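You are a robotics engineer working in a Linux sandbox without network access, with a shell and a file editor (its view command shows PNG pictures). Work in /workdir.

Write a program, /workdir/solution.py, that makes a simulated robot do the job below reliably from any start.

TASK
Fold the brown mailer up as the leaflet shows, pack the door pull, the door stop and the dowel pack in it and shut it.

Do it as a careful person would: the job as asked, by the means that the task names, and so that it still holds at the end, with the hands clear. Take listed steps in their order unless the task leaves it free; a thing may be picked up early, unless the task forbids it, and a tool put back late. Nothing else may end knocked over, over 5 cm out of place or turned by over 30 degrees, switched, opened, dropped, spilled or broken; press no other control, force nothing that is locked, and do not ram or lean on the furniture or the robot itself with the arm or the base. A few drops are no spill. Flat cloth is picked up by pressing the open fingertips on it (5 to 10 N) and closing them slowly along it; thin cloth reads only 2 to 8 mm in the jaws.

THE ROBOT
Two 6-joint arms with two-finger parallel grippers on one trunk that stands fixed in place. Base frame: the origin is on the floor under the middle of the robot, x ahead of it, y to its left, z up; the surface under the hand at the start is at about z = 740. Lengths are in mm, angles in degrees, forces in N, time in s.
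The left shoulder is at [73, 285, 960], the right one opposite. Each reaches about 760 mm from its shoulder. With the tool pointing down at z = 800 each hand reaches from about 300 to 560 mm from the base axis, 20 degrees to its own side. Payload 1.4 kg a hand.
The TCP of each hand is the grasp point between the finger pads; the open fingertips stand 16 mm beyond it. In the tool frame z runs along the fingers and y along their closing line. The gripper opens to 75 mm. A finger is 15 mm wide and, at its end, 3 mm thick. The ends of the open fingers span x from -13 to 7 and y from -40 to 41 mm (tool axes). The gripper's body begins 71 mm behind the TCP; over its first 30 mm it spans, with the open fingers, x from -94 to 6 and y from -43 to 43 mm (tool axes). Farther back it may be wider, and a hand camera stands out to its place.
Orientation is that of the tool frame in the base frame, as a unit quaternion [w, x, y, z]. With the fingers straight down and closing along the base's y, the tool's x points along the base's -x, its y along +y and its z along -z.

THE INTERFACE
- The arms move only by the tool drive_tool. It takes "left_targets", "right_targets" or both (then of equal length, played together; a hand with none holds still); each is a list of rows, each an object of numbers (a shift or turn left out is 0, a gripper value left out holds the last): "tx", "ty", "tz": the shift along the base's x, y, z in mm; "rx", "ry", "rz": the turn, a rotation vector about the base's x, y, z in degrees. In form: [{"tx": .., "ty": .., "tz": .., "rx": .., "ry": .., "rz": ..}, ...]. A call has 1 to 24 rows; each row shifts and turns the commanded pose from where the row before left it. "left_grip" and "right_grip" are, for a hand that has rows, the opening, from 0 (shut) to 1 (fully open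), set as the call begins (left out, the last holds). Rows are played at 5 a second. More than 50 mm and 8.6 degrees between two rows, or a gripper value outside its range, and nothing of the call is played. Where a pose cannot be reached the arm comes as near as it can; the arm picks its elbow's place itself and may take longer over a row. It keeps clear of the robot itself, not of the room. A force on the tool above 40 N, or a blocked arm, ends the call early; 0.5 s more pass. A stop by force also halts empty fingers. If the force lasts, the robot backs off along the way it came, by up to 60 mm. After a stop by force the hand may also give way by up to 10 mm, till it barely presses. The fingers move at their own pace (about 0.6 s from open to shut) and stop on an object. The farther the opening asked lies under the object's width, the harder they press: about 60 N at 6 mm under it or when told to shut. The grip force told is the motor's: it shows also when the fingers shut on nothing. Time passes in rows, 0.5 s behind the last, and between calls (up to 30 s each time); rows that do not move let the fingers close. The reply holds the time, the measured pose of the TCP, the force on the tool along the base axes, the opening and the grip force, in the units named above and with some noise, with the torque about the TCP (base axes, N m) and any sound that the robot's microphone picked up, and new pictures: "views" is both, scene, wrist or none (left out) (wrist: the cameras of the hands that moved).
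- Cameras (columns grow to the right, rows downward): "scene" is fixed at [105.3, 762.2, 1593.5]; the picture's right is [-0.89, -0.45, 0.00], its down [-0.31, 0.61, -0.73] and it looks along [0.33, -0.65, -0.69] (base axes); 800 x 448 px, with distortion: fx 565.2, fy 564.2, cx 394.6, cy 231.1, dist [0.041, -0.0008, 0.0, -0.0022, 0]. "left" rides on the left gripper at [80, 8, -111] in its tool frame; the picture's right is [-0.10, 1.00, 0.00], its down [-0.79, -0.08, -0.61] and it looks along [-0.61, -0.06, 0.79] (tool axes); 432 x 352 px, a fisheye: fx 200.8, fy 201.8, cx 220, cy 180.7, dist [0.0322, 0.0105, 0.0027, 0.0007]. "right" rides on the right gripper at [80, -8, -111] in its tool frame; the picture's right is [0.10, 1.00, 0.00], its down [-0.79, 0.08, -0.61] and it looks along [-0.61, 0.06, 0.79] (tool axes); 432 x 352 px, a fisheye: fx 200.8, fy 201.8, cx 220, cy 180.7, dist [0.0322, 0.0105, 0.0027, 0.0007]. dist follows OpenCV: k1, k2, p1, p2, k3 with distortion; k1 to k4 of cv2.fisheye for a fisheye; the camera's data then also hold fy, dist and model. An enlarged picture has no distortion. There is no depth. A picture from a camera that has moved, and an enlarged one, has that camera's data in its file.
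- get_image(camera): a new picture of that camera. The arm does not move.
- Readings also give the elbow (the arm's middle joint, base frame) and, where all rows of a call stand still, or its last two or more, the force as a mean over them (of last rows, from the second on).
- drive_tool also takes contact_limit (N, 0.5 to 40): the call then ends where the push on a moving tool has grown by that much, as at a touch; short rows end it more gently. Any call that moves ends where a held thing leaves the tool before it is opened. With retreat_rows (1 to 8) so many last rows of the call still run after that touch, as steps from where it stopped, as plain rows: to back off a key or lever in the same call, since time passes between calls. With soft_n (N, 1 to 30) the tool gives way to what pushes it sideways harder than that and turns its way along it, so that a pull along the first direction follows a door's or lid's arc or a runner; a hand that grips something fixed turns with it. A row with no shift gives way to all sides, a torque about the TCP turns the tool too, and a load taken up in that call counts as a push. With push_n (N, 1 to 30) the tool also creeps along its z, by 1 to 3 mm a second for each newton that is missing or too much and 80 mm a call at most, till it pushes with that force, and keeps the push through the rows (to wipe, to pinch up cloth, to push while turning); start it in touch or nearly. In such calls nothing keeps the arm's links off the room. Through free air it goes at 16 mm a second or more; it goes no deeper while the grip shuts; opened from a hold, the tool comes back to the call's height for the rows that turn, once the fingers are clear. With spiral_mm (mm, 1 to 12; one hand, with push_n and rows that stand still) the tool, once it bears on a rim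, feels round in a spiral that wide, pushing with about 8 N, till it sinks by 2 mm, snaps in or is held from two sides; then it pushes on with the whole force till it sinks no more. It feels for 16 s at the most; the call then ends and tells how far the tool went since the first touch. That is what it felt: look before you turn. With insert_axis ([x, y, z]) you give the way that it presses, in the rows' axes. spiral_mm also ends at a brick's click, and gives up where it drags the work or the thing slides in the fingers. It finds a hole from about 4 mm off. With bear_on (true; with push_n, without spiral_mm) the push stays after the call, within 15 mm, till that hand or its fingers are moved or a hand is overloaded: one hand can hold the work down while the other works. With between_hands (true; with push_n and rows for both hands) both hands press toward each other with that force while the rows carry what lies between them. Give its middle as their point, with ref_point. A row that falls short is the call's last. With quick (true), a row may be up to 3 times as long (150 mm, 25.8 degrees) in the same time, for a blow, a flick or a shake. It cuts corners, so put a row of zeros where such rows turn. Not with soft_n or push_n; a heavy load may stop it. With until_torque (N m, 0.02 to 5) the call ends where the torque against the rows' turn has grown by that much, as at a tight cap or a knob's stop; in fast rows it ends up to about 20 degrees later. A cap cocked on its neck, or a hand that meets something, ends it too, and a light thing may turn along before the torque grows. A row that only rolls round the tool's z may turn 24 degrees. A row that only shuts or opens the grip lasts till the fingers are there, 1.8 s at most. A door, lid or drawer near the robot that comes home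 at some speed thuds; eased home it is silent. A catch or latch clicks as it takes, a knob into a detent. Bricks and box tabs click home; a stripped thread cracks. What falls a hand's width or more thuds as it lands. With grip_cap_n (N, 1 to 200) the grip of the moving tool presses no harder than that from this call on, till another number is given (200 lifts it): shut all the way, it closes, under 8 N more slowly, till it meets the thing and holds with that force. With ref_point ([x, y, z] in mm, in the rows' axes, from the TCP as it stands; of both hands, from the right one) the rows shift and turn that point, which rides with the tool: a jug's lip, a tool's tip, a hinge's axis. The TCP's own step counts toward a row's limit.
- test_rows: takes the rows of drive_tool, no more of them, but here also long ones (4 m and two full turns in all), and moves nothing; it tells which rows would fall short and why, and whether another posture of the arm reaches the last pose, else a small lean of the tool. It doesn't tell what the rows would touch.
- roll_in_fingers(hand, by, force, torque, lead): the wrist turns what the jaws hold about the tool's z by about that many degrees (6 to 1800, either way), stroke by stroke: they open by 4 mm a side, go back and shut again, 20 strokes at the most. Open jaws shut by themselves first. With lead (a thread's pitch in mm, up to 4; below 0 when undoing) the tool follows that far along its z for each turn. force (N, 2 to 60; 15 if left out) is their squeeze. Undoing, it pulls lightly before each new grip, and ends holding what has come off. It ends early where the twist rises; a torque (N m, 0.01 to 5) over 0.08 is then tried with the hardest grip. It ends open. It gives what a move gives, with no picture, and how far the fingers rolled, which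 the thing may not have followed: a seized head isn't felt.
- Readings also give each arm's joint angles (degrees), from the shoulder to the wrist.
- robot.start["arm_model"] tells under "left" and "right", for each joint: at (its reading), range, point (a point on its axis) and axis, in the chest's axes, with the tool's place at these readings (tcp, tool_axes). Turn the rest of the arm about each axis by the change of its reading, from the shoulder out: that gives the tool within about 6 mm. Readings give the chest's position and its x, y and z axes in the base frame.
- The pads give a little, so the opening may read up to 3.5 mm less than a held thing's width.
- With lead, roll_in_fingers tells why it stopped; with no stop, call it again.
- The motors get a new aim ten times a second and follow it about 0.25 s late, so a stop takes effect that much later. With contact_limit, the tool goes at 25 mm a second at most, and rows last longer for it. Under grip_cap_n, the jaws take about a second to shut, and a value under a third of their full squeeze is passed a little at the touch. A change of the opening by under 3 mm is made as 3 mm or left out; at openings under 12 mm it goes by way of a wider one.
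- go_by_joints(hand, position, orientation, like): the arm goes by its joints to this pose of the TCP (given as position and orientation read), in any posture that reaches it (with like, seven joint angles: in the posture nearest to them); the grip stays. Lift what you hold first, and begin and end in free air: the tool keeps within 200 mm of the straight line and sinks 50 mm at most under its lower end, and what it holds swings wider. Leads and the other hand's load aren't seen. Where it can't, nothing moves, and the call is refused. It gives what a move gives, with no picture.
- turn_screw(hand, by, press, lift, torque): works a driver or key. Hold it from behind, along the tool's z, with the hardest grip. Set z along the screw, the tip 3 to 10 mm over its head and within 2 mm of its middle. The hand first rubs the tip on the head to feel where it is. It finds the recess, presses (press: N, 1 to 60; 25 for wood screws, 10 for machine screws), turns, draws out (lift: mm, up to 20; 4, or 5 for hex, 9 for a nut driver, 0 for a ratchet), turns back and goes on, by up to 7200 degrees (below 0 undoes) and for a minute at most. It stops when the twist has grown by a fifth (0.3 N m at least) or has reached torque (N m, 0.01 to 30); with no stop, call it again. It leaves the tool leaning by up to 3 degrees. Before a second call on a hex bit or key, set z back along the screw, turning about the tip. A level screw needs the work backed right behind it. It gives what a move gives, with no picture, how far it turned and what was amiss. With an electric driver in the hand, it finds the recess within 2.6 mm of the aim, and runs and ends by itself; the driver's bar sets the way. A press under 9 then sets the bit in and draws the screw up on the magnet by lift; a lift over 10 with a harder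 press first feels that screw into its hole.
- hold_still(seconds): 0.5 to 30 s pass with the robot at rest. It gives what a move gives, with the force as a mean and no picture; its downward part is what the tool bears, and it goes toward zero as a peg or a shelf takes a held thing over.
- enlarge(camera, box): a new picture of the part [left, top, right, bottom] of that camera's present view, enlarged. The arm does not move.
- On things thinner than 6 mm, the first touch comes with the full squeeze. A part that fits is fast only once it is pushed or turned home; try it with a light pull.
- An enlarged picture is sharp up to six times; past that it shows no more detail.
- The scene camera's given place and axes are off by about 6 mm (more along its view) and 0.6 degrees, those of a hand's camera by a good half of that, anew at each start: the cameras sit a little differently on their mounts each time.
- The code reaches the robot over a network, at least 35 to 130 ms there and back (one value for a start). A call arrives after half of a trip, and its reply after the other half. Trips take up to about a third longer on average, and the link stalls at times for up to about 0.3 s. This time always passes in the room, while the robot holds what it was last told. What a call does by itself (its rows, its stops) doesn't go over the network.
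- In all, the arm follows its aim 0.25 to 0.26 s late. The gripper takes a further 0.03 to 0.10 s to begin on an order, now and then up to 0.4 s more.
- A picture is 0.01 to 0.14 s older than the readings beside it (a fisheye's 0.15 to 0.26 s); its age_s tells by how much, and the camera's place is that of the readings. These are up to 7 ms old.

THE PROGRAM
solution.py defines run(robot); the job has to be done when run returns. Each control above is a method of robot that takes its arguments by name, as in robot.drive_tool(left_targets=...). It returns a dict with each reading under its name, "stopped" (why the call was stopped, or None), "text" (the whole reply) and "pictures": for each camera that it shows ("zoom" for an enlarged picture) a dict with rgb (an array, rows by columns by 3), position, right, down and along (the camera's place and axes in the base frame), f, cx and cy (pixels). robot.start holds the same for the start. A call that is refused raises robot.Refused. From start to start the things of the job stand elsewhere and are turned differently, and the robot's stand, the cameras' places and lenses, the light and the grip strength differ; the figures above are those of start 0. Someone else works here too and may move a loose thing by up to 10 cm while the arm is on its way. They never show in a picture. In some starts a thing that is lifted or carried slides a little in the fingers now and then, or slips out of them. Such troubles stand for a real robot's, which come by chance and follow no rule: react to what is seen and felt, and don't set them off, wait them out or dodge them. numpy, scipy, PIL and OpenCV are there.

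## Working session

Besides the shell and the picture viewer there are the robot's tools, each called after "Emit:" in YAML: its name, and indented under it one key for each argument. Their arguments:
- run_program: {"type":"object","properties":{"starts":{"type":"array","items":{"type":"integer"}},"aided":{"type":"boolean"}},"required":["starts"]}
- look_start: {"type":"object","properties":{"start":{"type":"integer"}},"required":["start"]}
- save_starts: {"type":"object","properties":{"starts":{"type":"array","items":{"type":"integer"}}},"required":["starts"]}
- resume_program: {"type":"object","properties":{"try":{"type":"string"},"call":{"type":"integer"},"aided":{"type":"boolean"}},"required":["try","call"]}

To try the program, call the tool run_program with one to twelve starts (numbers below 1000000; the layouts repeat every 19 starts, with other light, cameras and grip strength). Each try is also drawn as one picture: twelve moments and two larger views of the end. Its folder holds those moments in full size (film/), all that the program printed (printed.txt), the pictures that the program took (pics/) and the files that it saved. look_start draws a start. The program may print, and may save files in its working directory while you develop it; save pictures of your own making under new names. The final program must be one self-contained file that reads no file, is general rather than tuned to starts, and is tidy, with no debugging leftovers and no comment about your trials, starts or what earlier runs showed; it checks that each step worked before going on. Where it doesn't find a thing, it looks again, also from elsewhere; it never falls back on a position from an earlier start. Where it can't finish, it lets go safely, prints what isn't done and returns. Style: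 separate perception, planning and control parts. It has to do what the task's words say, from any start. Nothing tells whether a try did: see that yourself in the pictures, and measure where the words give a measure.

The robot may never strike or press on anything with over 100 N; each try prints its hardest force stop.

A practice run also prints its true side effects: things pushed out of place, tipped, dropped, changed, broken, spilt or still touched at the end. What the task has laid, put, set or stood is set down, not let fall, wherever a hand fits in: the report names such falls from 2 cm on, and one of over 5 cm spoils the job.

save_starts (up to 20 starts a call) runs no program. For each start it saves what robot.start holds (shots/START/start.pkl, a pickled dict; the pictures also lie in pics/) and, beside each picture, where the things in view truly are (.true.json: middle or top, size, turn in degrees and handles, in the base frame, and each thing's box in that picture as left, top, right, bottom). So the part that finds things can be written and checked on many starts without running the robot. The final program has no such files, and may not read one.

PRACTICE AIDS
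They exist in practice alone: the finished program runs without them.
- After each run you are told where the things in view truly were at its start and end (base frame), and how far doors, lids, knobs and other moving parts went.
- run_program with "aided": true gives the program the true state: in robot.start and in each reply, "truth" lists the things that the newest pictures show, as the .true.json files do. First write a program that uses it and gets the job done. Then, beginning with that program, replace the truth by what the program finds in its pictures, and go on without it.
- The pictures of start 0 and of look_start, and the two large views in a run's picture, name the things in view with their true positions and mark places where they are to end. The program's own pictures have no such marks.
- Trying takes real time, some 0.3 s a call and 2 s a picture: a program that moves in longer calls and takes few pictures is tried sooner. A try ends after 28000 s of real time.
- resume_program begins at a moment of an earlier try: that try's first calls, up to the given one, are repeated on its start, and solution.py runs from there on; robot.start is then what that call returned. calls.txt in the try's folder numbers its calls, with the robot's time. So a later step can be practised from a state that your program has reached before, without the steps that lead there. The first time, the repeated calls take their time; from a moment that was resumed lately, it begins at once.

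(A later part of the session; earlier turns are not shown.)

```bash
cd /workdir && cat f/control.py f/bench.py
```

```text
from perception import *

NO_FORCE = np.zeros(3)
SHELF = 162, 852
ESCAPES = (0, 0), (60, 0), (130, 0), (210, 0), (290, 0), (20, 70), (90, 90)


class Setback(Exception):
    """A step did not go as planned."""


def require(condition, complaint):
    if not condition:
        raise Setback(complaint)


@lru_cache(None)
def hand_spheres(gap):
    """Centres, in the tool frame, and radii of spheres that cover the gripper and its camera."""
    spheres = [(x, s * (gap / 2 + r / 2), FINGERTIP - h, r) for s in (1, -1)
               for h, back, r in ((4, -4, 4), (12, -10, 4), (22, -17, 5), (36, -30, 8), (52, -48, 11), (64, -70, 12))
               for x in np.linspace(back, 6.5 - r, 1 + int((6.5 - back) / (1.6 * r)))]
    wide = max(41, gap / 2 + 22) - 12
    spheres += [(x, y, -70, 14) for x in np.linspace(-82, -6, 5) for y in np.linspace(-wide, wide, 5)]
    spheres += [(-44, 0, z, 38) for z in (-100, -130, -160)] + [(x, 0, -128, 12) for x in (10, 30, 50)]
    return np.array(spheres + [(88, 0, -120, 26)])


def shelf_distance(points):
    return np.hypot(np.maximum(points[:, 0] - SHELF[0], 0), np.maximum(points[:, 2] - SHELF[1], 0))


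def spacing(spheres, others):
    """Distance of each sphere from the nearest of some others."""
    return (np.linalg.norm(spheres[0][:, None] - others[0], axis=-1) - others[1]).min(1) - spheres[1]


class Arm:
    """Turns wanted fingertip poses and forces into joint aims that allow for soft joints, friction and play."""
    STIFFNESS = np.array([80, 80, 80, 10, 10, 10.0])
    FRICTION = np.array([0.35, 1.25, 0.88, 0.7, 0.82, 0.52])
    PLAY = np.array([0.19, 0.06, 0.05, 0.08, 0.1, 0.0])

    def __init__(self, name, start):
        self.name = name
        self.side = 1 if name == 'left' else -1
        self.stated = self.chain = Chain(start['arm_model'][name])
        self.base = self.stated.points[0] * [1, 1, 0] + TABLE * UP
        self.bias = np.array([0, 0, -0.25, 0, 0, 0])
        self.point = np.array([0, 0, FINGERTIP])
        self.cargo = np.zeros((0, 4))
        self.grip = None
        self.adrift = False
        self.read(start)
        self.restart()

    def read(self, reply):
        rough = np.array(reply[self.name + '_joint angles'])[Chain.JOINTS]
        self.reading = self.stated.solve(np.array(reply[self.name + '_position']),
                                         from_quat(reply[self.name + '_orientation']), rough, steps=4)[0]
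        self.gap = reply[self.name + '_finger_gap']
        self.gripping = self.gap > 0.9 and reply[self.name + '_gripper_force'] > 2

    def restart(self):
        """Plan on from where the arm stands."""
        self.aim = self.wanted = self.farthest = self.reading
        self.sense, self.trim = np.zeros(6), np.zeros(6)
        self.force = NO_FORCE
        self.queue = []
        self.played()

    def played(self):
        self.last_played = self.wanted, self.farthest, self.sense, self.trim, self.force

    def cancel(self):
        """Forget the rows that have not been played."""
        self.wanted, self.farthest, self.sense, self.trim, self.force = self.last_played
        self.queue, self.grip = [], None

    @property
    def q(self):
        """The joint angles, which trail their motors by the play."""
        return self.reading - self.PLAY * self.last_played[2]

    def pose(self, q=None):
        """Place of the working point, and the tool axes."""
        tcp, rot = self.chain.pose(self.q if q is None else q)
        return tcp + rot @ self.point, rot

    def planned(self):
        return self.pose(self.wanted)

    def solve(self, place, rot, q):
        return self.chain.solve(place - rot @ self.point, rot, q)

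    def posture(self, place, rot):
        """Joint readings for a pose, wherever the arm stands now, and by how much they miss it."""
        azimuth = heading(place - self.base)
        likely, best = -to_rotvec(leaning(azimuth).T @ rot)[2], None
        for roll in sorted((0, -80, 80), key=lambda roll: abs(roll - likely))[:2]:
            found = self.solve(place, rot, np.array([azimuth, 50, 60, 40, 90, roll]))
            best = found if best is None or found[1] < best[1] else best
            if best[1] < 0.1:
                break
        return best

    def margin(self, q):
        """Degrees left to the nearest joint limit."""
        return np.abs(q[:, None] - self.chain.range).min()

    def spheres(self, q, gap=None, chain=None):
        """Centres and radii of spheres that cover the arm from the elbow on, with what it carries."""
        tcp, rot, points, directions = (chain or self.chain).links(q)
        gap = max(self.gap, (self.grip or 0) * JAW) if gap is None else gap
        hand = np.r_[hand_spheres(round(gap)), self.cargo]
        wrist = np.array([(points[3] + points[4]) / 2, points[4], points[4]]) + np.outer((-20, -32, 33), directions[4])
        links = np.r_[np.linspace(points[2], points[3], 9), wrist]
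        return np.r_[tcp + hand[:, :3] @ rot.T, links], np.r_[hand[:, 3], [36] * 8, 47, 38, 39, 37]

    def room(self, q, things, beside=None, beyond=0, gap=None):
        """Least distance of the arm, from so far behind the fingertips on, to things, table, shelf and other arm."""
        points, sizes = self.spheres(q, gap)
        counted = np.linalg.norm(points - self.pose(q)[0], axis=1) >= beyond
        points, sizes = points[counted], sizes[counted]
        room = (np.min([things.query(points)[0], points[:, 2] - TABLE, shelf_distance(points)], 0) - sizes).min()
        return room if beside is None else min(room, spacing((points, sizes), beside).min() - 20)

    def step(self, q, force):
        moved = q - self.farthest
        self.sense = np.where((moved * self.sense <= 0) & (np.abs(moved) > 0.15), np.sign(moved), self.sense)
        self.farthest = np.where(moved * self.sense > 0, q, self.farthest)
        self.wanted, self.force = q, force
        self.send(self.FRICTION * self.sense)

    def torque(self, force, at):
        """What the joints must give for a force at some point."""
        _, _, points, directions = self.chain.links(self.wanted)
        return np.cross(directions, at - points) @ force / 1000

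    def send(self, lead, counter=NO_FORCE, at=NO_FORCE):
        torque = self.torque(self.force, self.planned()[0]) + self.torque(counter, at)
        aim = self.wanted + self.bias + self.trim + lead + self.PLAY * self.sense + np.degrees(torque / self.STIFFNESS)
        self.queue.append(np.clip(aim, self.chain.range[:, 0] + 0.3, self.chain.range[:, 1] - 0.3))

    def brace(self, counter=NO_FORCE, at=NO_FORCE):
        """Queue a row in which the arm stands firm in its friction and answers a force at some point."""
        self.send(0, counter, at)

    def line(self, place=None, rot=None, force=None, speed=120, spin=35, rows=1):
        """Queue a straight move of the working point, ending with this force on what it touches."""
        p0, r0 = self.planned()
        f0 = self.force
        shift = np.zeros(3) if place is None else place - p0
        swing = np.zeros(3) if rot is None else to_rotvec(rot @ r0.T)
        force = f0 if force is None else np.asarray(force, float)
        rows = int(max(rows, np.ceil(5 * max(np.linalg.norm(shift) / speed, np.linalg.norm(swing) / spin) - 0.02)))
        for f in np.arange(1, rows + 1) / rows:
            q, miss = self.solve(p0 + f * shift, from_rotvec(f * swing) @ r0, self.wanted)
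            require(miss < 15, f'the {self.name} arm cannot reach there')
            self.step(q, f0 + f * (force - f0))

    def press(self, force, rows=4):
        """Queue a push from where the arm stands, with enough in hand for the friction of the joints."""
        needed = np.degrees(self.torque(force, self.planned()[0]) / self.STIFFNESS) / self.FRICTION
        self.sense, self.farthest = np.where(np.abs(needed) > 0.7, np.sign(needed), self.sense), self.wanted
        self.line(force=force, rows=rows)

    def row(self, place, rot=None, force=None):
        """Queue a move that takes a single row, to keep in step with the other arm."""
        self.line(place, rot, force, speed=np.inf, spin=np.inf)

    def shift(self, by=NO_FORCE, back=0, **options):
        """Queue a straight move by so much, and so far back along the fingers."""
        place, rot = self.planned()
        self.line(place + by - back * rot[:, 2], **options)

    def route(self, stations):
        """Postures, a row apart, of an eased move by the joints through some postures."""
        stations = np.array([self.wanted, *stations])
        poses = [self.pose(q) for q in stations]
        rows = [0.01 + max(np.abs(qb - qa).max() / 6, np.linalg.norm(b[0] - a[0]) / 32,
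                           np.linalg.norm(to_rotvec(b[1] @ a[1].T)) / 6)
                for qa, qb, a, b in zip(stations, stations[1:], poses, poses[1:])]
        marks, count = np.r_[0, np.cumsum(rows)], 3 + int(sum(rows))
        at = marks[-1] * (1 - cos(180 * np.arange(1, count + 1) / count)) / 2
        return np.stack([np.interp(at, marks, joint) for joint in stations.T], 1)

    def correct(self):
        """Queue a nudge that takes out what is left of the error at the end of a free move."""
        error = self.wanted - self.q
        sense = np.where(np.abs(error) > 0.1, np.sign(error), self.sense)
        nudge = np.where(np.abs(error) > 0.1, error + 0.8 * (self.FRICTION + self.PLAY) * (sense - self.sense), 0)
        self.queue.append(self.aim + nudge)
        self.sense, self.farthest = sense, self.wanted

    def stiffen(self):
        """Lean against whatever load has pushed the arm off its plan."""
        self.trim = np.clip(self.trim + 0.8 * (self.wanted - self.q), -9, 9)

    def relax(self, rows=3):
        """Queue rows in which the arm stops pressing and leaning."""
        force, trim = self.force, self.trim
        for f in np.linspace(1, 0, rows + 1)[1:]:
            self.trim = f * trim
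            self.step(self.wanted, f * force)

    def use(self, finger=None, gap=None):
        """Work with the middle of the fingertips, or with the one fingertip that lies toward a direction."""
        gap = self.gap if gap is None else gap
        across = 0 if finger is None else np.sign(self.planned()[1][:, 1] @ finger) * gap / 2
        self.point = np.array([0, across, FINGERTIP])

    def open(self, gap):
        self.grip = float(np.clip(gap / JAW, 0, 1))

    @property
    def home(self):
        """Where the arm waits: high, on its own side and out of the other's way."""
        return np.array([250, 470 * self.side, 960.0]), leaning(35 * self.side)


class Rig:
    """Plays the queued moves of both arms."""

    def __init__(self, robot):
        self.robot = robot
        self.left, self.right = self.arms = Arm('left', robot.start), Arm('right', robot.start)
        self.clicks = 0

    def other(self, arm):
        return self.left if arm is self.right else self.right

    def call(self, control, **arguments):
        try:
            reply = getattr(self.robot, control)(**arguments)
        except self.robot.Refused as refusal:
            raise Setback(f'the robot refused: {refusal}')
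        if 'left_position' in reply:
            for arm in self.arms:
                arm.read(reply)
        self.clicks += sum(line.count('click') for line in reply['text'].splitlines() if 'heard' in line)
        return reply

    def go(self, still=0, **options):
        """Play what is queued, and then so many rows that stand still."""
        arms = [arm for arm in self.arms if arm.queue or arm.grip is not None]
        if not arms:
            return self.wait(still / 5) if still else None
        rows = {arm: [] for arm in arms}
        for i in range(max(1, *(len(arm.queue) for arm in arms)) + still):
            steps = {}
            for arm in arms:
                p0, r0 = arm.stated.pose(arm.aim)
                arm.aim = arm.queue[i] if i < len(arm.queue) else arm.aim
                p1, r1 = arm.stated.pose(arm.aim)
                steps[arm] = np.r_[p1 - p0, to_rotvec(r1 @ r0.T)]
            parts = 1 + int(max(max(np.linalg.norm(s[:3]) / 49, np.linalg.norm(s[3:]) / 8.5) for s in steps.values()))
            for arm in arms:
                rows[arm] += [dict(zip(('tx', 'ty', 'tz', 'rx', 'ry', 'rz'), (steps[arm] / parts).tolist()))] * parts
        options.update({arm.name + '_grip': arm.grip for arm in arms if arm.grip is not None})
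        for arm in arms:
            arm.queue, arm.grip = [], None
            arm.played()
        try:
            self.play(rows, options)
        except Setback:
            for arm in arms:
                arm.restart()
                arm.adrift = True
            raise
        for arm in arms:
            if arm.adrift and not arm.force.any() and arm.room(arm.wanted, cKDTree(self.obstacles())) > 6:
                self.anchor(arm)

    def play(self, rows, options):
        """Send rows, call by call; where the robot holds a row back a little, go on behind it."""
        held_back = 0
        while any(rows.values()):
            reply = self.call('drive_tool', **{arm.name + '_targets': rows[arm][:24] for arm in rows}, **options)
            shorts = re.findall(r'(left|right) hand out of reach.*?row (\d+).*?short by ([\d.]+)', reply['text'])
            held_back += sum(float(by) for _, _, by in shorts)
            require(not reply['stopped'] and held_back < 30, 'a move was cut short')
            for name, _, _ in shorts:
                getattr(self, name).adrift = True
            done = min((int(row) for _, row, _ in shorts), default=24)
            rows = {arm: rest[done:] for arm, rest in rows.items()}

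    def wait(self, seconds):
        self.call('hold_still', seconds=max(0.5, seconds))

    def anchor(self, arm):
        """In free air, tell the robot anew where the arm is to be, since a stop leaves that uncertain."""
        tcp, rot = arm.stated.pose(arm.aim)
        x, y, z, w = Rotation.from_matrix(rot).as_quat().tolist()
        with suppress(Setback):
            self.call('go_by_joints', hand=arm.name, position=tcp.tolist(), orientation=[w, x, y, z],
                      like=np.insert(arm.aim, 2, 0).tolist())
            arm.adrift = False

    def obstacles(self):
        return np.zeros((1, 3))

    def travel(self, arm, place, rot):
        """Queue a move through free air, by the shortest of some ways that keeps clear of everything."""
        goal, miss = arm.posture(place, rot)
        require(miss < 15, f'the {arm.name} arm cannot reach there')
        things, other = cKDTree(self.obstacles()), self.other(arm)
        beside, start = other.spheres(other.wanted), arm.planned()[0]
        at_start, at_goal = (arm.room(q, things, beside) for q in (arm.wanted, goal))

        def raised(q, height, back):
            p, r = arm.pose(q)
            return arm.solve(p + height * UP - back * r[:, 2], r, q)[0]

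        def ways():
            yield []
            home = arm.posture(*arm.home)[0]
            outs, ins = ([raised(q, *escape) for escape in ESCAPES] for q in (arm.wanted, goal))
            yield from sorted(([a, *via, b] for via in ([], [home], [raised(home, 130, 0)]) for a in outs for b in ins),
                              key=lambda way: np.abs(np.diff([arm.wanted, *way, goal], axis=0)).max(1).sum())

        def lack(q):
            here = arm.pose(q)[0]
            need = min(30, at_start + 0.2 * np.linalg.norm(here - start), at_goal + 0.2 * np.linalg.norm(here - place))
            return (need - arm.room(q, things, beside)) * 20 / max(need, 12)

        least, best = 14, None
        for way in ways():
            route, worst = arm.route([*way, goal]), 0
            for q in route[np.argsort(np.arange(len(route)) % 4, kind='stable')]:
                worst = max(worst, lack(q))
                if worst >= least:
                    break
            else:
                least, best = worst, route
            if least < 3:
                break
        require(best is not None, f'the {arm.name} arm finds no free way')
        arm.trim = np.zeros(6)
        for q in best:
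            arm.step(q, NO_FORCE)

    def settle(self, arm, tolerance=1.5):
        """Play what is queued and bring the arm onto its planned place."""
        self.go(still=2)
        for _ in range(3):
            if np.linalg.norm(arm.pose()[0] - arm.planned()[0]) > tolerance:
                arm.correct()
                self.go(still=2)

    def rest(self, *arms):
        """Send arms to where they wait; one that finds the other in its way goes last."""
        for turns_left, arm in zip(range(len(arms) * 2 - 2, -1, -1), arms * 2):
            arm.use()
            if np.linalg.norm(arm.planned()[0] - arm.home[0]) > 5:
                try:
                    self.travel(arm, *arm.home)
                except Setback:
                    if turns_left < 2:
                        raise
                self.go()
from planning import *

REACH = 730
FIRM = 40


class Bench(Rig):
    """The robot with its cameras, and what it knows of the table and the things on it."""

    def __init__(self, robot):
        super().__init__(robot)
        self.cameras = {arm: HandCamera(arm, robot.start) for arm in self.arms}
        self.box = self.table = None
        self.wares, self.locked = {}, set()
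        self.views, self.doubts, self.shift, self.lead_of = [], {}, 12, {}
        self.rounds = 0

    def obstacles(self, but=None):
        things = [self.box, self.table, *(ware for name, ware in self.wares.items() if name != but)]
        return np.vstack([np.zeros((1, 3)), *(thing.cloud() for thing in things if thing)])

    def shoot(self, arm):
        picture = self.call('get_image', camera=arm.name)['pictures'][arm.name]
        return self.cameras[arm].view(picture, self.other(arm))

    def shoot_from(self, arm, place, rot):
        arm.use()
        self.travel(arm, place, rot)
        self.go(still=3)
        return self.shoot(arm)

    def views_of(self, arm, target, distance, count=3):
        """Pictures of a target from one place after another."""
        other = self.other(arm)
        arm.use()
        poses = viewpoints(arm, target, distance, cKDTree(self.obstacles()), other.spheres(other.wanted))
        for pose in islice(poses, 0, 2 * count, 2):
            yield self.shoot_from(arm, *pose)

    def find_blank(self):
        """Rough pose of the flat blank, from where the hands are or else from over the table."""
        def sighting(view):
            blank = search_blank(view)
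            return register(view, blank)[1], blank

        fitting, blank = max((sighting(self.shoot(arm)) for arm in self.arms), key=lambda found: found[0])
        self.rest(*self.arms)
        for arm in self.arms:
            for pose in survey_poses(arm)[:2]:
                if fitting < 100:
                    fitting, blank = sighting(self.shoot_from(arm, *pose))
            self.rest(arm)
        require(fitting >= 100, 'the mailer is not to be seen')
        return blank

    def calibrate(self):
        """Learn where the hands and their cameras truly are, with the flat blank as the pattern."""
        blank, sightings = self.find_blank(), []
        self.rounds += 1
        for arm in self.arms:
            camera, lags, views = self.cameras[arm], [], []
            target = (blank.point((0, 50, 0)) + (400, 90 * arm.side, TABLE)) / 2
            for pose in calibration_poses(arm, target, 10, self.rounds):
                view, fitting = sight_blank(self.shoot_from(arm, *pose), blank)
                lags.append(arm.wanted - arm.q)
                if fitting > 100:
                    views.append(view)
                    sightings.append((camera, arm.q, view))
            require(len(views) >= 6, 'the mailer is not seen well enough')
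            arm.bias = arm.bias + 0.7 * np.mean(lags, 0)
            camera.learn_table(views, blank)
            self.rest(arm)
        blank, misfit = fit_arms(sightings, blank)
        require(misfit < 2.5, 'the views of the mailer do not agree')
        self.box = blank

    def survey(self, arms):
        views = []
        for arm in arms:
            views += [self.shoot_from(arm, *pose) for pose in survey_poses(arm)]
            views.append(self.shoot_from(arm, *arm.home))
        return views

    def candidates(self, views, name, near=None):
        """Where a ware seems to lie within reach, off the other wares."""
        others = [ware for other, ware in self.wares.items() if other != name]
        return [ware for ware in find_wares(views, name, self.box, self.table, near)
                if np.linalg.norm(ware.origin - self.nearer(ware).base) < REACH
                and all(np.linalg.norm(ware.origin - other.origin) > 20 for other in others)]

    def nearer(self, ware):
        return self.left if ware.y > 0 else self.right

    def close_look(self, ware):
        """A ware as it is seen from close by, at or near a place, or None."""
        arm = self.nearer(ware)
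        self.rest(self.other(arm))
        arm.open(JAW)
        for view in self.views_of(arm, ware.origin, 270, 2):
            for found in self.candidates([view], ware.name, ware):
                return found
        return None

    def locate(self, name):
        """Look for a ware where it last lay, and else all over the table."""
        found = self.wares.get(name) and self.close_look(self.wares[name])
        if not found:
            self.wares.pop(name, None)
            self.rest(*self.arms)
            guesses = self.candidates(self.survey(self.arms), name)
            found = next(filter(None, map(self.close_look, guesses[:3])), None)
        require(found, f'the {name} is not to be found')
        self.wares[name] = found
        return found

    def expect(self, folds=None, doubt=0, shift=12):
        """The mailer has been touched: these folds should now be so, give or take a doubt."""
        if self.views:
            self.views, self.doubts, self.shift = [], {}, 0
        self.box = self.box.folded(folds or {})
        self.doubts.update(dict.fromkeys(folds or {}, doubt))
        self.shift = max(self.shift, shift)

    def doubt(self, doubts):
        """Allow for so many degrees, at least, in these folds at the next look."""
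        self.doubts.update({name: max(doubt, self.doubts.get(name, 0)) for name, doubt in doubts.items()})

    def loose(self):
        """The panels that stand off the table and can still swing."""
        return [name for name, face in zip(PANELS, self.box.faces())
                if face[:, 2].max() > TABLE + 25 and name not in self.locked | {'base'}]

    def absorb(self, view):
        """Fit the mailer to a new view, with those taken since it was touched; tells whether it was found."""
        doubts = {**dict.fromkeys(self.loose(), 7), **{name: doubt for name, doubt in self.doubts.items() if doubt}}
        fit = fit_mailer(self.box, [*self.views[-2:], view], doubts, self.shift)
        if fit.quality >= 0.68:
            self.box, self.views, self.lead_of = fit.box, fit.taken, fit.lead
        return fit.quality >= 0.68

    def inspect(self, arm, panel='base'):
        """Look at the mailer, unless it has been seen since it was touched, and again till a panel's fold is clear."""
        def clear():
            return self.views and self.lead_of.get(panel, np.inf) > 12

        if panel != 'base':
            self.doubt({panel: 20})
        spot = (dict(zip(PANELS, self.box.faces()))[panel].mean(0) + self.box.point((0, 0, 40))) / 2
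        for view in () if clear() else self.views_of(arm, spot, 330):
            if self.absorb(view) and clear():
                break
        require(self.views, 'the mailer cannot be made out')
        return self.box

    def glance(self, arm, tolerance=25):
        """Play what is queued and check, from where the hand then is, that the mailer is still in its place."""
        before = self.box
        self.go(still=3)
        require(self.absorb(self.shoot(arm)) and self.box.apart(before) < tolerance, 'the mailer is not where it was')
        return self.box

    def press_on(self, arm, place, force):
        """Queue a gentle landing on a place below, and a push on it."""
        arm.line(place + 12 * UP, speed=70)
        arm.line(place, speed=20)
        arm.line(force=-force * UP, rows=4)

    def approach(self, arm, place, rot, gap, distance=55):
        """Queue the way to a spot so far behind a pose, along the fingers."""
        arm.use()
        arm.open(gap)
        self.travel(arm, place - distance * rot[:, 2], rot)

    def nip(self, arms, squeeze):
        """Shut the fingers on card, and make sure that it is between them."""
        for arm in arms:
            arm.open(0)
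        self.go(still=5, grip_cap_n=squeeze)
        require(all(0.9 < arm.gap < 6 for arm in arms), 'the fingers missed the card')

    def release(self, arm, gap, back):
        """Let go of a panel and draw the fingers off it."""
        arm.relax(2)
        self.go()
        arm.open(gap)
        self.go(still=2)
        arm.shift(back=back)

    def lead(self, grips, goal, rows, ease=True):
        """Queue the moves of hands that grip panels, and so take the mailer to another state."""
        start, poses = self.box, {arm: arm.planned() for arm in grips}
        for part in eased(rows) if ease else np.arange(1, rows + 1) / rows:
            state = start.toward(goal, part)
            for arm, panel in grips.items():
                arm.row(*riding(poses[arm], start.frames[panel], state.frames[panel]), NO_FORCE)
        self.box = goal
        self.expect()

    def back_away(self, arm):
        """Let go of any card, and leave by the way that is most free."""
        arm.relax(2)
        if arm.gripping and not len(arm.cargo):
            self.release(arm, arm.gap + 20, 0)
        arm.use()
        things, (place, rot) = cKDTree(self.obstacles()), arm.planned()

        def freedom(shift):
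            found = [arm.solve(place + part * shift, rot, arm.wanted) for part in (0.3, 0.6, 1)]
            return sum(min(arm.room(q, things), 30) - 3 * miss for q, miss in found)

        if arm.adrift or arm.room(arm.wanted, things) < 20:
            ways = [up * UP - back * rot[:, 2] for up, back in ((0, 70), (50, 50), (80, 0), (15, 15))]
            arm.shift(max(ways, key=freedom), speed=70)
        self.go()
```

```bash
cd /workdir && cat f/planning.py
```

```text
from control import *


def hand(azimuth, dip, roll=0):
    """Tool orientation with the fingers toward an azimuth and down by an angle."""
    return leaning(azimuth, 90 - dip, roll)


def blend(keys, at):
    """Tool orientation between keys of (parameter, orientation)."""
    marks = [key[0] for key in keys]
    return Slerp(marks, Rotation.from_matrix([key[1] for key in keys]))(np.clip(at, marks[0], marks[-1])).as_matrix()


def eased(count):
    """Parts of a way, from just after its start to its end, that begin and end gently."""
    return (1 - cos(180 * np.arange(1, count + 1) / count)) / 2


def riding(pose, frame, goal):
    """Where a pose comes to if it rides along from one frame (rotation, shift) to another."""
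    rot = goal[0] @ frame[0].T
    return goal[1] + rot @ (pose[0] - frame[1]), rot @ pose[1]


class Half:
    """The mailer's frame for figures that hold for the right hand and, mirrored, for the left."""

    def __init__(self, box, side):
        self.box, self.flip = box, np.array([-side, 1, 1])

    def at(self, u, v, z):
        return self.box.point(self.flip * (u, v, z))

    def way(self, u, v, z):
        return self.box.rot @ (self.flip * (u, v, z))

    def tool(self, rot):
        return self.box.rot @ (self.flip[:, None] * rot * self.flip[[1, 0, 2]])


class Pinch:
    """The first lift of a flat wall: the open hand stands astride it, nips its edge and tilts about its crease."""
    TILT = 60

    def __init__(self, edge, outward, slack, shut):
        self.edge, self.outward, self.slack, self.shut = edge, outward, slack, shut

    def tool(self, box, tilt):
        return box.rot @ axes(self.outward * sin(tilt) - UP * cos(tilt), U)

    def pose(self, box, tilt):
        """The middle of the fingertips while the inner one is on the crease."""
        across = (self.outward * cos(tilt) + UP * sin(tilt)) * JAW / 2
        return box.point(np.array([*self.edge, CARD]) - JAW * self.outward + across), self.tool(box, tilt)


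class Push:
    """Shut fingertips that turn a panel; the path has rows of (angle, u, v, distance from the panel, force)."""

    def __init__(self, panel, path, hands, side=-1):
        self.panel, self.path, self.hands, self.side = panel, np.array(path, float), hands, side

    def at(self, box, angle, like=None):
        """Place, tool axes and force at an angle; like is the angle whose spot on the panel is used."""
        u, v, off, force = (np.interp(like or angle, self.path[:, 0], column) for column in self.path.T[1:])
        place, panel = box.folded({self.panel: angle}).on(self.panel, -self.side * u, v, off)
        return place, Half(box, self.side).tool(blend(self.hands, angle)), force * panel[:, 2]


def wall_pinch(box, wall, table):
    """The back wall is lifted by its ear, the front wall at a place where the table bears the outer finger."""
    if wall == 'back':
        return Pinch((120, 134), V, 4, 50)
    u = max((40, -40), key=lambda u: min(25, table.inset(box.point((u, -146, 0)))))
    return Pinch((u, -136.5), -V, 7, 64)


BACK_PUSH = Push(
    'back', [(17, 65, 272, 24, 0.5), (42, 65, 272, 13, 1), (63, 65, 189, 9, 1.2), (85, 65, 150, 8, 2),
             (110, 60, 118, 7, 2.5), (142, 55, 116, 4, 4)],
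    [(17, axes((-0.9, -0.1, -0.42), (0, -1, 0.1))), (45, axes((-0.9, -0.25, -0.3), (0, -0.7, 0.7))),
     (70, axes((-0.8, -0.45, -0.35), (0, -0.9, 0.45))), (110, axes((-0.5, -0.5, -0.7), (0, -1, -0.1))),
     (160, axes((-0.2, -0.1, -1), (0, -1, 0)))])
FRONT_PUSH = Push(
    'front', [(22, -45, -122, 12, 0), (70, -45, -120, 6, 2), (142, -45, -117, 3, 4)],
    [(24, axes(slope(68, 44), U)), (70, axes(slope(64, 48), U)), (145, axes(slope(55, 56), (1, -0.6, 0)))])
EAR_HANDS = {'back': [(-30, hand(207, 28, 89)), (55, hand(182, 35, 100)), (143, hand(138, 35, 101))],
             'front': [(-30, hand(135, 52, -10)), (60, hand(162, 41, 0)), (143, hand(175, 43, 35))]}


def ear_push(arm, wall):
    v, last = (84, 84) if wall == 'back' else (-100, -94)
    path = [(-10, 142, v, 6, 0), (40, 149, v, 6, 0.9), (90, 150, v, 6, 1.2), (145, 153, last, 3, 1.8)]
    return Push(f'{arm.name} {wall} ear', path, EAR_HANDS[wall], arm.side)


def base_hold(box, wall):
    """Where the other hand holds the base down while a wall is pushed up."""
    spot, rot = ((-8, -32, CARD), hand(108, 45, 100)) if wall == 'back' else ((38, 26, CARD), hand(165, 76, -15))
    return box.point(spot), box.rot @ rot


RETREAT = np.array([(0, -45, 50), (-150, -90, 50), (-240, -60, 70)])


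def face_grip(box, panel, u, v, angle, side):
    """Fingers on both faces of a panel: they come from outside at an angle to u, the camera lies on that side."""
    place, rot = box.on(panel, u, v)
    return place, axes(-rot @ [cos(angle), sin(angle), 0], side * rot @ [sin(angle), -cos(angle), 0])


def wall_grip(box, arm):
    return face_grip(box, 'front', -55 * arm.side, -112, -90 - 38 * arm.side, arm.side)


def wing_grip(box, arm):
    return face_grip(box, f'{arm.name} wing', -143 * arm.side, 222, 90 + 43 * arm.side, -arm.side)


def tuck_end_grip(box):
    return face_grip(box, 'tuck', 42, 307.4, 62, 1)


def tuck_side_grip(box):
    return face_grip(box, 'tuck', -85, 302.4, 193, 1)


def back_ear_grip(box, arm):
    dip = np.interp(box.folds['back'], [57, 91], [66, 48])
    place, rot = box.on(f'{arm.name} back ear', -148 * arm.side, 108)
    normal, fingers = rot[:, 2], box.rot @ slope(90, dip)
    fingers = unit(fingers - normal * (fingers @ normal))
    camera = np.cross(normal, fingers)
    return place, axes(fingers, camera * np.sign(camera @ box.rot @ slope(-90, 90 - dip)))


def lid_touch(box, u, reach, off):
    """Shut fingertips on the back of the lid, so far from its hinge; also gives the way into the lid."""
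    place, rot = box.on('lid', u, 137 + reach, off)
    return place, box.rot @ hand(104, 62, 10), rot[:, 2]


def roll_tool(half, dip):
    """The hand that rolls a side over: it points inward and down, a little toward the back."""
    return half.tool(axes(slope(180, dip) * cos(20) + V * sin(20), -V))


def top_press(half, v, height):
    return half.at(104, v, height), half.tool(axes(slope(90, 70), U))


ROLL_V = -15
ROLL_PATH = [(205, 55, 30, 0, 0, 0), (191, 79, 30, 55, 0, 0), (149, 102, 30, 55, -0.5, 0.5),
             (135, 106, 30, 44, -0.6, 0.3), (122, 104, 30, 44, -0.8, 0), (104, 103, 35, 44, -1, 0),
             (90, 95, 50, 44, -1, -1), (80, 84, 70, 44, 0, -2), (74, 66, 85, 44, 0.5, -2.5),
             (72, 48, 95, 44, 1.5, -2), (76, 30, 102, 44, 2, -1.5), (84, 16, 107, 44, 2.5, -1)]
TUCK_PATH = [(79, 0, 0, 3), (62, 22, 2.5, 3), (55, 50, 3, 3.5), (52, 82, 3, 3.5), (50.5, 100, 3, 3.5),
             (49.5, 108, 3, 3.5), (48.5, 116, 3, 3.5), (57, 114, 1.5, 3), (65, 112, 1, 3)]


def tuck_path(box):
    """Rows of (lid, tuck, pull, hold) from how the two stand now till the tuck is behind the front wall."""
    lid, tuck = box.folds['lid'], box.folds['tuck']
    return np.array([(lid, tuck, 0, 3), *(key for key in TUCK_PATH if key[1] > min(tuck, 85) + 10)])


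def tuck_inside(box):
    _, v, z = box.local(box.on('tuck', 0, 328)[0])
    return v > -72 and z < 80


WALLS_UP = {'front': 85, 'back': 88}
SIDES_UP = {f'{side} {panel}': 90 for side in ('left', 'right')
            for panel in ('front ear', 'back ear', 'outer', 'top', 'inner')}
OPEN_BOX = {'front': 90, 'back': 90, **SIDES_UP}


def wings_at(wings, lid):
    return {'left wing': wings, 'right wing': wings, 'lid': lid}


def wall_moments(box, left, right, table):
    """Some telling moments of the work at one spot: the mailer, and (arm, place, tool axes, gap) for each hand."""
    for wall, tilt in product(('front', 'back'), (-5, Pinch.TILT)):
        yield box, [(right, *wall_pinch(box, wall, table).pose(box, tilt), JAW)]
    for angle in (17, 45, 85, 110):
        hands = [(right, *BACK_PUSH.at(box, angle)[:2], 0), (left, *base_hold(box, 'back'), 0)]
        yield box.folded({'back': angle}), hands
    place, rot = base_hold(box, 'back')
    yield box, [(left, place + box.rot @ RETREAT[1], rot, 0)]
    box = box.folded(WALLS_UP)
    for angle in (22, 70, 149):
        yield box, [(left, *FRONT_PUSH.at(box, angle)[:2], 0), (right, *base_hold(box, 'front'), 0)]
    yield box, [(left, *wall_grip(box, left), 40)]


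def ear_moments(box, arm, holder, wall):
    box = box.folded(WALLS_UP)
    for angle in (-35, 20, 80, 142):
        yield box, [(arm, *ear_push(arm, wall).at(box, angle)[:2], 0), (holder, *wall_grip(box, holder), 3)]


def side_moments(box, arm, holder):
    yield from ear_moments(box, arm, holder, 'front')
    box = box.folded(WALLS_UP)
    half = Half(box, arm.side)
    for u, z, dip, gap in ((290, 8, 30, 0), (238, 7, 30, 0), (135, 85, 30, 44), (76, 30, 102, 44)):
        yield box, [(arm, half.at(u, ROLL_V, z), roll_tool(half, dip), gap), (holder, *wall_grip(box, holder), 3)]


def wing_moments(box, left, right):
    for wings, lid in ((0, 0), (50, 0), (96, 0), (96, 39)):
        state = box.folded({**OPEN_BOX, **wings_at(wings, lid)})
        yield state, [(arm, *wing_grip(state, arm), 3) for arm in (left, right)]


def handover_moments(box, left, right):
    box = box.folded({**OPEN_BOX, **wings_at(90, 40)})
    yield box, [(arm, *wing_grip(box, arm), 3) for arm in (left, right)]
    yield box, [(left, *wing_grip(box, left), 3), (right, *tuck_end_grip(box), 3)]
    yield box, [(right, *tuck_end_grip(box.folded({'lid': 62})), 3)]


def tuck_moments(box, left, right):
    box = box.folded({**OPEN_BOX, **wings_at(90, 79)})
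    yield box, [(left, *tuck_side_grip(box), 3), (right, *tuck_end_grip(box), 3)]
    for lid, tuck, _, _ in TUCK_PATH[::2]:
        state = box.folded({'lid': lid, 'tuck': tuck})
        yield state, [(left, *tuck_side_grip(state), 3), (right, *lid_touch(state, -15, 36, 2)[:2], 0)]


def lack(need, have):
    return max(0.0, need - np.min(have, initial=np.inf))


def headroom(table, points):
    """Distance from the things that stand on the table; they lean back, so high points have a little more."""
    return table.clearance(points) + 0.15 * np.maximum(points[:, 2] - TABLE, 0)


def mailer_shortfalls(box, table):
    cloud = box.cloud()[::3]
    yield lack(22, headroom(table, cloud))
    yield lack(MAILER_NEAREST, cloud[:, 0])
    yield lack(0, table.inset(box.point(fill(PANELS['base']['outline'], 200))))


def hand_shortfalls(box, hands, table, spare=0):
    """The robot keeps clear of itself by its own reckoning, so that is judged by the arms as they are stated."""
    bodies, card = [], (box.cloud()[::2], 0)
    for arm, place, rot, gap in hands:
        q, miss = arm.posture(place, rot)
        points, sizes = arm.spheres(q, gap)
        bodies.append(arm.spheres(q, gap, arm.stated))
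        yield 2 * miss + 2 * lack(5.5, arm.margin(q))
        yield lack(20, headroom(table, points) - sizes) + lack(18 + spare, shelf_distance(bodies[-1][0]) - sizes)
        yield lack(15, table.inset(points[points[:, 2] < TABLE + 9]))
        yield lack(-8, spacing((points[-5:], sizes[-5:]), card))
    if len(bodies) == 2:
        yield lack(12 + 2 * spare, spacing(*bodies))


def shortfalls(moments, table):
    """By how much, in millimetres and degrees, the moments lack reach, support or distance from other things."""
    moments = list(moments)
    for box in dict.fromkeys(box for box, _ in moments):
        yield from mailer_shortfalls(box, table)
    for box, hands in moments:
        yield from hand_shortfalls(box, hands, table)


def choose_spot(moments, nominal, table):
    """The pose of the mailer, near a nominal one, at which the moments fall least short."""
    offsets = np.array(list(product(range(-90, 91, 15), range(-135, 136, 15), (0, -6, 6, -12, 12))))
    strays = np.linalg.norm(offsets * [1, 1, 3], axis=1) / 12
    least, best = np.inf, None
    for i in np.argsort(strays):
        box, cost = Mailer(*(nominal + offsets[i])), strays[i]
        if cost >= least:
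            break
        for shortfall in shortfalls(moments(box), table):
            cost += shortfall
            if cost >= least:
                break
        else:
            least, best = cost, box
    return best


def ground_covered(moments):
    """The points at which the mailer or a hand comes low enough to meet something that lies on the table."""
    for box, hands in moments:
        yield box.cloud()[box.cloud()[:, 2] < TABLE + 35]
        for arm, place, rot, gap in hands:
            points, sizes = arm.spheres(arm.posture(place, rot)[0], gap)
            yield points[points[:, 2] - sizes < TABLE + 30]


MAILER_NEAREST = 112


class Layout:
    """The spots on the table at which each part of the work is done, and the ground that the work needs."""

    def __init__(self, table, left, right):
        stages = {'walls': ((400, -40, -130), partial(wall_moments, left=left, right=right, table=table)),
                  'handover': ((522, 15, -86), partial(handover_moments, left=left, right=right)),
                  'tuck': ((582, -180, -70), partial(tuck_moments, left=left, right=right))}
        for arm, holder in ((left, right), (right, left)):
            stages[f'{arm.name} back ear'] = ((425, 0, -90 + 16 * arm.side),
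                                              partial(ear_moments, arm=arm, holder=holder, wall='back'))
            stages[f'{arm.name} side'] = ((440, -20 * arm.side, -90 - 2 * arm.side),
                                          partial(side_moments, arm=arm, holder=holder))
        stages['right side'] = (stages['right side'][0], lambda box: [*side_moments(box, right, left),
                                                                      *wing_moments(box, left, right)])
        self.spots = {name: choose_spot(moments, nominal, table) for name, (nominal, moments) in stages.items()}
        self.ground = np.vstack([points for name, (_, moments) in stages.items()
                                 for points in ground_covered(moments(self.spots[name]))])


NOOKS = np.array([(s * u, v, 0) for s in (1, -1) for u, v in ((170, -70), (170, 70), (122, 141), (99, 260))])
NOOK_MOUTHS = np.array([slope(90 + s * (a - 90), 0) for s in (1, -1) for a in (-45, 45, 14, 48)])
NOOK_PAIRS = np.array([(i, j) for i, j in permutations(range(len(NOOKS)), 2)
                       if min(NOOK_MOUTHS[[i, j]] @ unit(NOOKS[i] - NOOKS[j]) * [1, -1]) > cos(40)])
BLANK_MIDDLE = np.array([0, 48, 0])


def nook_margins(tracks, arms, table):
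    """For pairs of nooks in the blank's rim that face each other, how well fingertips can stand in them."""
    ground = np.minimum(table.inset(tracks) - 10, table.clearance(tracks) - 55)
    left, right = (np.min([ground, 235 - np.abs(np.linalg.norm(tracks - arm.base, axis=-1) - 430),
                           tracks[..., 0] - 205], 0)[:, nooks] for arm, nooks in zip(arms, NOOK_PAIRS.T))
    return np.min([left, right, tracks[:, NOOK_PAIRS[:, 0], 1] - tracks[:, NOOK_PAIRS[:, 1], 1] - 40], 0)


def slide_path(start, goal, arms, table):
    """States of the flat blank, a small step apart, on its best way to a goal; it may be turned at a third place."""
    def path(corners):
        steps = [np.linspace(a, b, 2 + int(max(np.linalg.norm((b - a)[:2]) / 12, abs((b - a)[2]) / 2.5)))[1:]
                 for a, b in zip(corners, corners[1:]) if np.abs(b - a).max() > 1]
        return np.vstack([corners[:1], *steps])

    def cost(states):
        def tracks(points):
            c, s, (u, v, _) = cos(states[:, 2:]), sin(states[:, 2:]), (points - BLANK_MIDDLE).T
            return np.stack([states[:, :1] + c * u - s * v, states[:, 1:2] + s * u + c * v, TABLE + 0 * c * u], -1)

        rim = tracks(RIM_POINT[BLANK_RIM][::4])
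        lacks = [25 - table.clearance(rim).min(1), MAILER_NEAREST + 10 - rim[..., 0].min(1),
                 15 - minimum_filter1d(nook_margins(tracks(NOOKS + 10 * NOOK_MOUTHS), arms, table), 3, 0).max(1)]
        return len(states) + np.maximum(lacks, 0).sum()

    first, last = (box.point(BLANK_MIDDLE)[:2] for box in (start, goal))
    spin = wrap(goal.yaw - start.yaw)
    ways = []
    for end in start.yaw + np.array([spin, spin - 360 * np.sign(spin)][:1 + (abs(spin) > 130)]):
        ways.append([(*first, start.yaw), (*last, end)])
        for middle in product(range(390, 571, 20), range(-200, 151, 35)):
            ways += [[(*first, start.yaw), (*middle, start.yaw), (*middle, end), (*last, end)],
                     [(*first, start.yaw), (*middle, (start.yaw + end) / 2), (*last, end)]]
    best = min((path(np.array(way)) for way in ways), key=cost)
    return [Mailer(*(np.array([x, y, 0]) - turn(UP, yaw) @ BLANK_MIDDLE)[:2], yaw) for x, y, yaw in best]


def pressing(arm, place):
    """Tool axes for shut fingertips on the table: far off they lean out, near the robot the camera turns aside."""
    out = (place - arm.base)[:2]
    azimuth = np.interp(place[0], [250, 330], [-90 * arm.side if out[1] * arm.side < 0 else heading(out), heading(out)])
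    return leaning(azimuth, np.interp(np.linalg.norm(out), [270, 430, 665], [0, 12, 46]))


def plan_stroke(path, arms, table):
    """A nook for each hand, and the first part of a path along which the fingertips in them can take the blank."""
    tracks = np.array([box.point(NOOKS + 10 * NOOK_MOUTHS) for box in path])
    margins, strokes = nook_margins(tracks, arms, table), []
    for slack, (nooks, margin) in product((0, 35), zip(NOOK_PAIRS, margins.T)):
        def fails(k):
            hands = [(arm, place, pressing(arm, place), 0) for arm, place in zip(arms, tracks[k, nooks])]
            return max(hand_shortfalls(path[k], hands, table, spare=15)) > 5

        count = np.argmin([*(margin > -slack), False])
        count = next(filter(fails, range(0, count, 5)), count)
        while count and fails(count - 1):
            count -= 1
        if count >= min(4, len(path)):
            strokes.append((count + min(margin[:count].mean(), 60) / 20 - 10 * slack, list(nooks), path[:count]))
    require(strokes, 'the mailer cannot be slid to where it is to be folded')
    return max(strokes, key=lambda stroke: stroke[0])[1:]


def viewpoints(arm, target, distance, things, beside):
    """Free hand poses from which the camera faces a target, the steepest and most direct first."""
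    for dip, swing in sorted(product((68, 58, 46, 34), (0, 30, -30, 60, -60)), key=lambda v: abs(v[1]) / 2 - v[0]):
        azimuth = heading(target - arm.base) + swing * arm.side
        rot = leaning(azimuth, 71 - dip)
        place = target - distance * slope(azimuth, dip) + rot @ (-80, 0, 111 + FINGERTIP)
        q, miss = arm.posture(place, rot)
        if miss < 0.5 and arm.margin(q) > 3 and arm.room(q, things, beside) > 25:
            yield place, rot


def calibration_poses(arm, target, count, seed):
    """Varied hand poses from which the camera faces a target."""
    spread, poses = np.random.default_rng(seed), []
    for _ in range(600):
        azimuth = heading(target - arm.base)
        rot = from_rotvec([*spread.uniform(-32, 32, 2), 0]) @ leaning(azimuth, 8, spread.uniform(-95, 95))
        place = target + [*spread.uniform(-40, 40, 2), 0] - rot @ unit([-0.35, 0, 1]) * spread.uniform(240, 380)
        place = place + rot @ (-80, 0, 111 + FINGERTIP)
        if 290 < place[0] < 490 and -70 < place[1] * arm.side < 300 and place[2] > TABLE + 100:
            q, miss = arm.posture(place, rot)
            if miss < 0.5 and arm.margin(q) > 8:
                poses.append((q[5], place, rot))
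        if len(poses) == count:
            break
    return [pose[1:] for pose in sorted(poses, key=lambda pose: pose[0])]


def survey_poses(arm):
    """Hand poses from which the camera sees its side of the table."""
    return [(np.array([x, y * arm.side, 1020.0]), leaning(azimuth * arm.side, tilt, -roll * arm.side))
            for x, y, azimuth, tilt, roll in
            ((330, 180, -20, 12, -85), (400, 150, -15, 28, 0), (390, 400, 15, 28, 0), (310, 430, 25, 12, 85))]


def ware_grip(ware, end, tilt, lean=0, gap=0):
    """Fingers across a ware; the hand tilts toward one of its ends, which lifts the fingers' backs, and may lean."""
    along = end * slope(ware.yaw + ware.twist, 0)
    rot = turn(along, lean) @ axes(-UP * cos(tilt) - along * sin(tilt), along)
    height = 3.5 + 6.5 * sin(tilt) + gap / 2 * abs(sin(lean))
    return ware.point(ware.grip + height * UP) - along * (6 * sin(tilt) - 2), rot


def ware_release(ware, end, tilt, lean):
    """The grip on a ware that is rolled about its length, so that just its lowest edge is on the floor."""
    place, rot = ware_grip(ware, end, tilt)
    roll = turn(end * slope(ware.yaw + ware.twist, 0), lean)
    lowest = ((ware.point(ware.corners) - place) @ roll.T + place)[..., 2].min()
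    return place + (ware.origin[2] - lowest) * UP, roll @ rot


def opening(ware, lean):
    return min(JAW, ware.width + (30 if abs(lean) < 10 else 18))


def packed(ware, box, stop_side):
    """The ways in which a ware may lie in the box: the pull in front, behind it the stop and the pack end to end."""
    sides = (1, -1) if stop_side is None else (stop_side,)
    slots = {'door pull': [(0, -21, 0)] + [(0, -21, 180)] * (ware.lie % 2),
             'door stop': [(47 * side, 9, 90 + 97 * side) for side in sides],
             'dowel pack': [(-47 * side, 31, direction) for side in sides for direction in (0, 180)]}
    for u, v, direction in slots[ware.name]:
        yaw = box.yaw + direction - ware.twist
        yield ware.at(*(box.point((u, v, 0)) - turn(UP, yaw) @ ware.grip)[:2], yaw, TABLE + CARD)


def parked(ware, arm, ground, others, table):
    """Ways in which a ware may lie handy for an arm and off the ground that the work needs, each with its cost."""
    ground, others, found = cKDTree(ground[:, :2]), cKDTree(others[:, :2]), []
    for radius, azimuth, askew in product(range(280, 461, 30), range(0, 80, 5), range(-90, 91, 30)):
        azimuth *= arm.side
        goal = ware.at(*(arm.base + radius * slope(azimuth, 0))[:2], azimuth + askew + 90 - 90 * arm.side)
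        cloud = goal.cloud()[::2]
        off_ground = ground.query(cloud[:, :2])[0]
        cost = 4 * (lack(25, off_ground) + lack(40, others.query(cloud[:, :2])[0]) + lack(20, table.inset(cloud))
                    + lack(20, table.elbow_room(cloud)))
        cost += lack(60, off_ground) / 3 + np.linalg.norm(goal.origin - ware.origin) / 20 + (abs(askew) > 60) * 6
        found.append((cost, goal))
    return found


def drawn_in(ware, arm, others):
    """A shift along the table that brings a far ware within easy reach without meeting anything, or None."""
    others, cloud = cKDTree(others[:, :2]), ware.cloud()[:, :2]
    for reach, swerve in product((480, 520), (0, 15, -15, 30, -30)):
        way = slope(heading(arm.base - ware.origin) + swerve, 0)
        shift = way * (np.linalg.norm(ware.origin - arm.base) - reach) / cos(1.15 * swerve)
        if shift @ way > 15 and all(others.query(cloud + f * shift[:2])[0].min() > 12 for f in (0.3, 0.6, 1)):
            return shift
    return None


def least_of(options, known, further, bound):
    """The option whose known and further costs are least, if they are under a bound, and their sum."""
    best = None
    for option in sorted(options, key=known)[:40]:
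        if known(option) >= bound:
            break
        total = known(option) + further(option)
        if total < bound:
            bound, best = total, option
    return bound, best


class Transfer:
    """The best way for an arm to take a ware and to set it down in one of some poses, each given with its cost."""

    def __init__(self, arm, ware, goals, things, put_leans=(0,)):
        def strain(pose, gap):
            q, miss = arm.posture(*pose)
            return 5 * miss + 2 * lack(8, arm.margin(q)) + 2 * lack(2, arm.room(q, things, beyond=22, gap=gap))

        self.cost = np.inf
        leans = (0, 7, -7) if ware.width > 30 else (0, 8, -8, 16, -16, 24, -24)
        for end, tilt in product((1, -1), (18, 10, 28, 38)):
            taking, lean = least_of(
                leans, lambda lean: abs(lean) / 2 + abs(tilt - 18) / 4,
                lambda lean: strain(ware_grip(ware, end, tilt, lean, opening(ware, lean)), opening(ware, lean)),
                self.cost)
            total, way = least_of(
                product(goals, put_leans), lambda way: taking + way[0][0] + abs(way[1]) / 3,
                lambda way: strain(ware_release(way[0][1], end, tilt, way[1]), ware.width + 6), self.cost)
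            if way is not None:
                (known, self.goal), self.put_lean = way
                self.cost, self.end, self.tilt, self.lean = total, end, tilt, lean
                self.taking, self.putting = taking, total - taking - known
```

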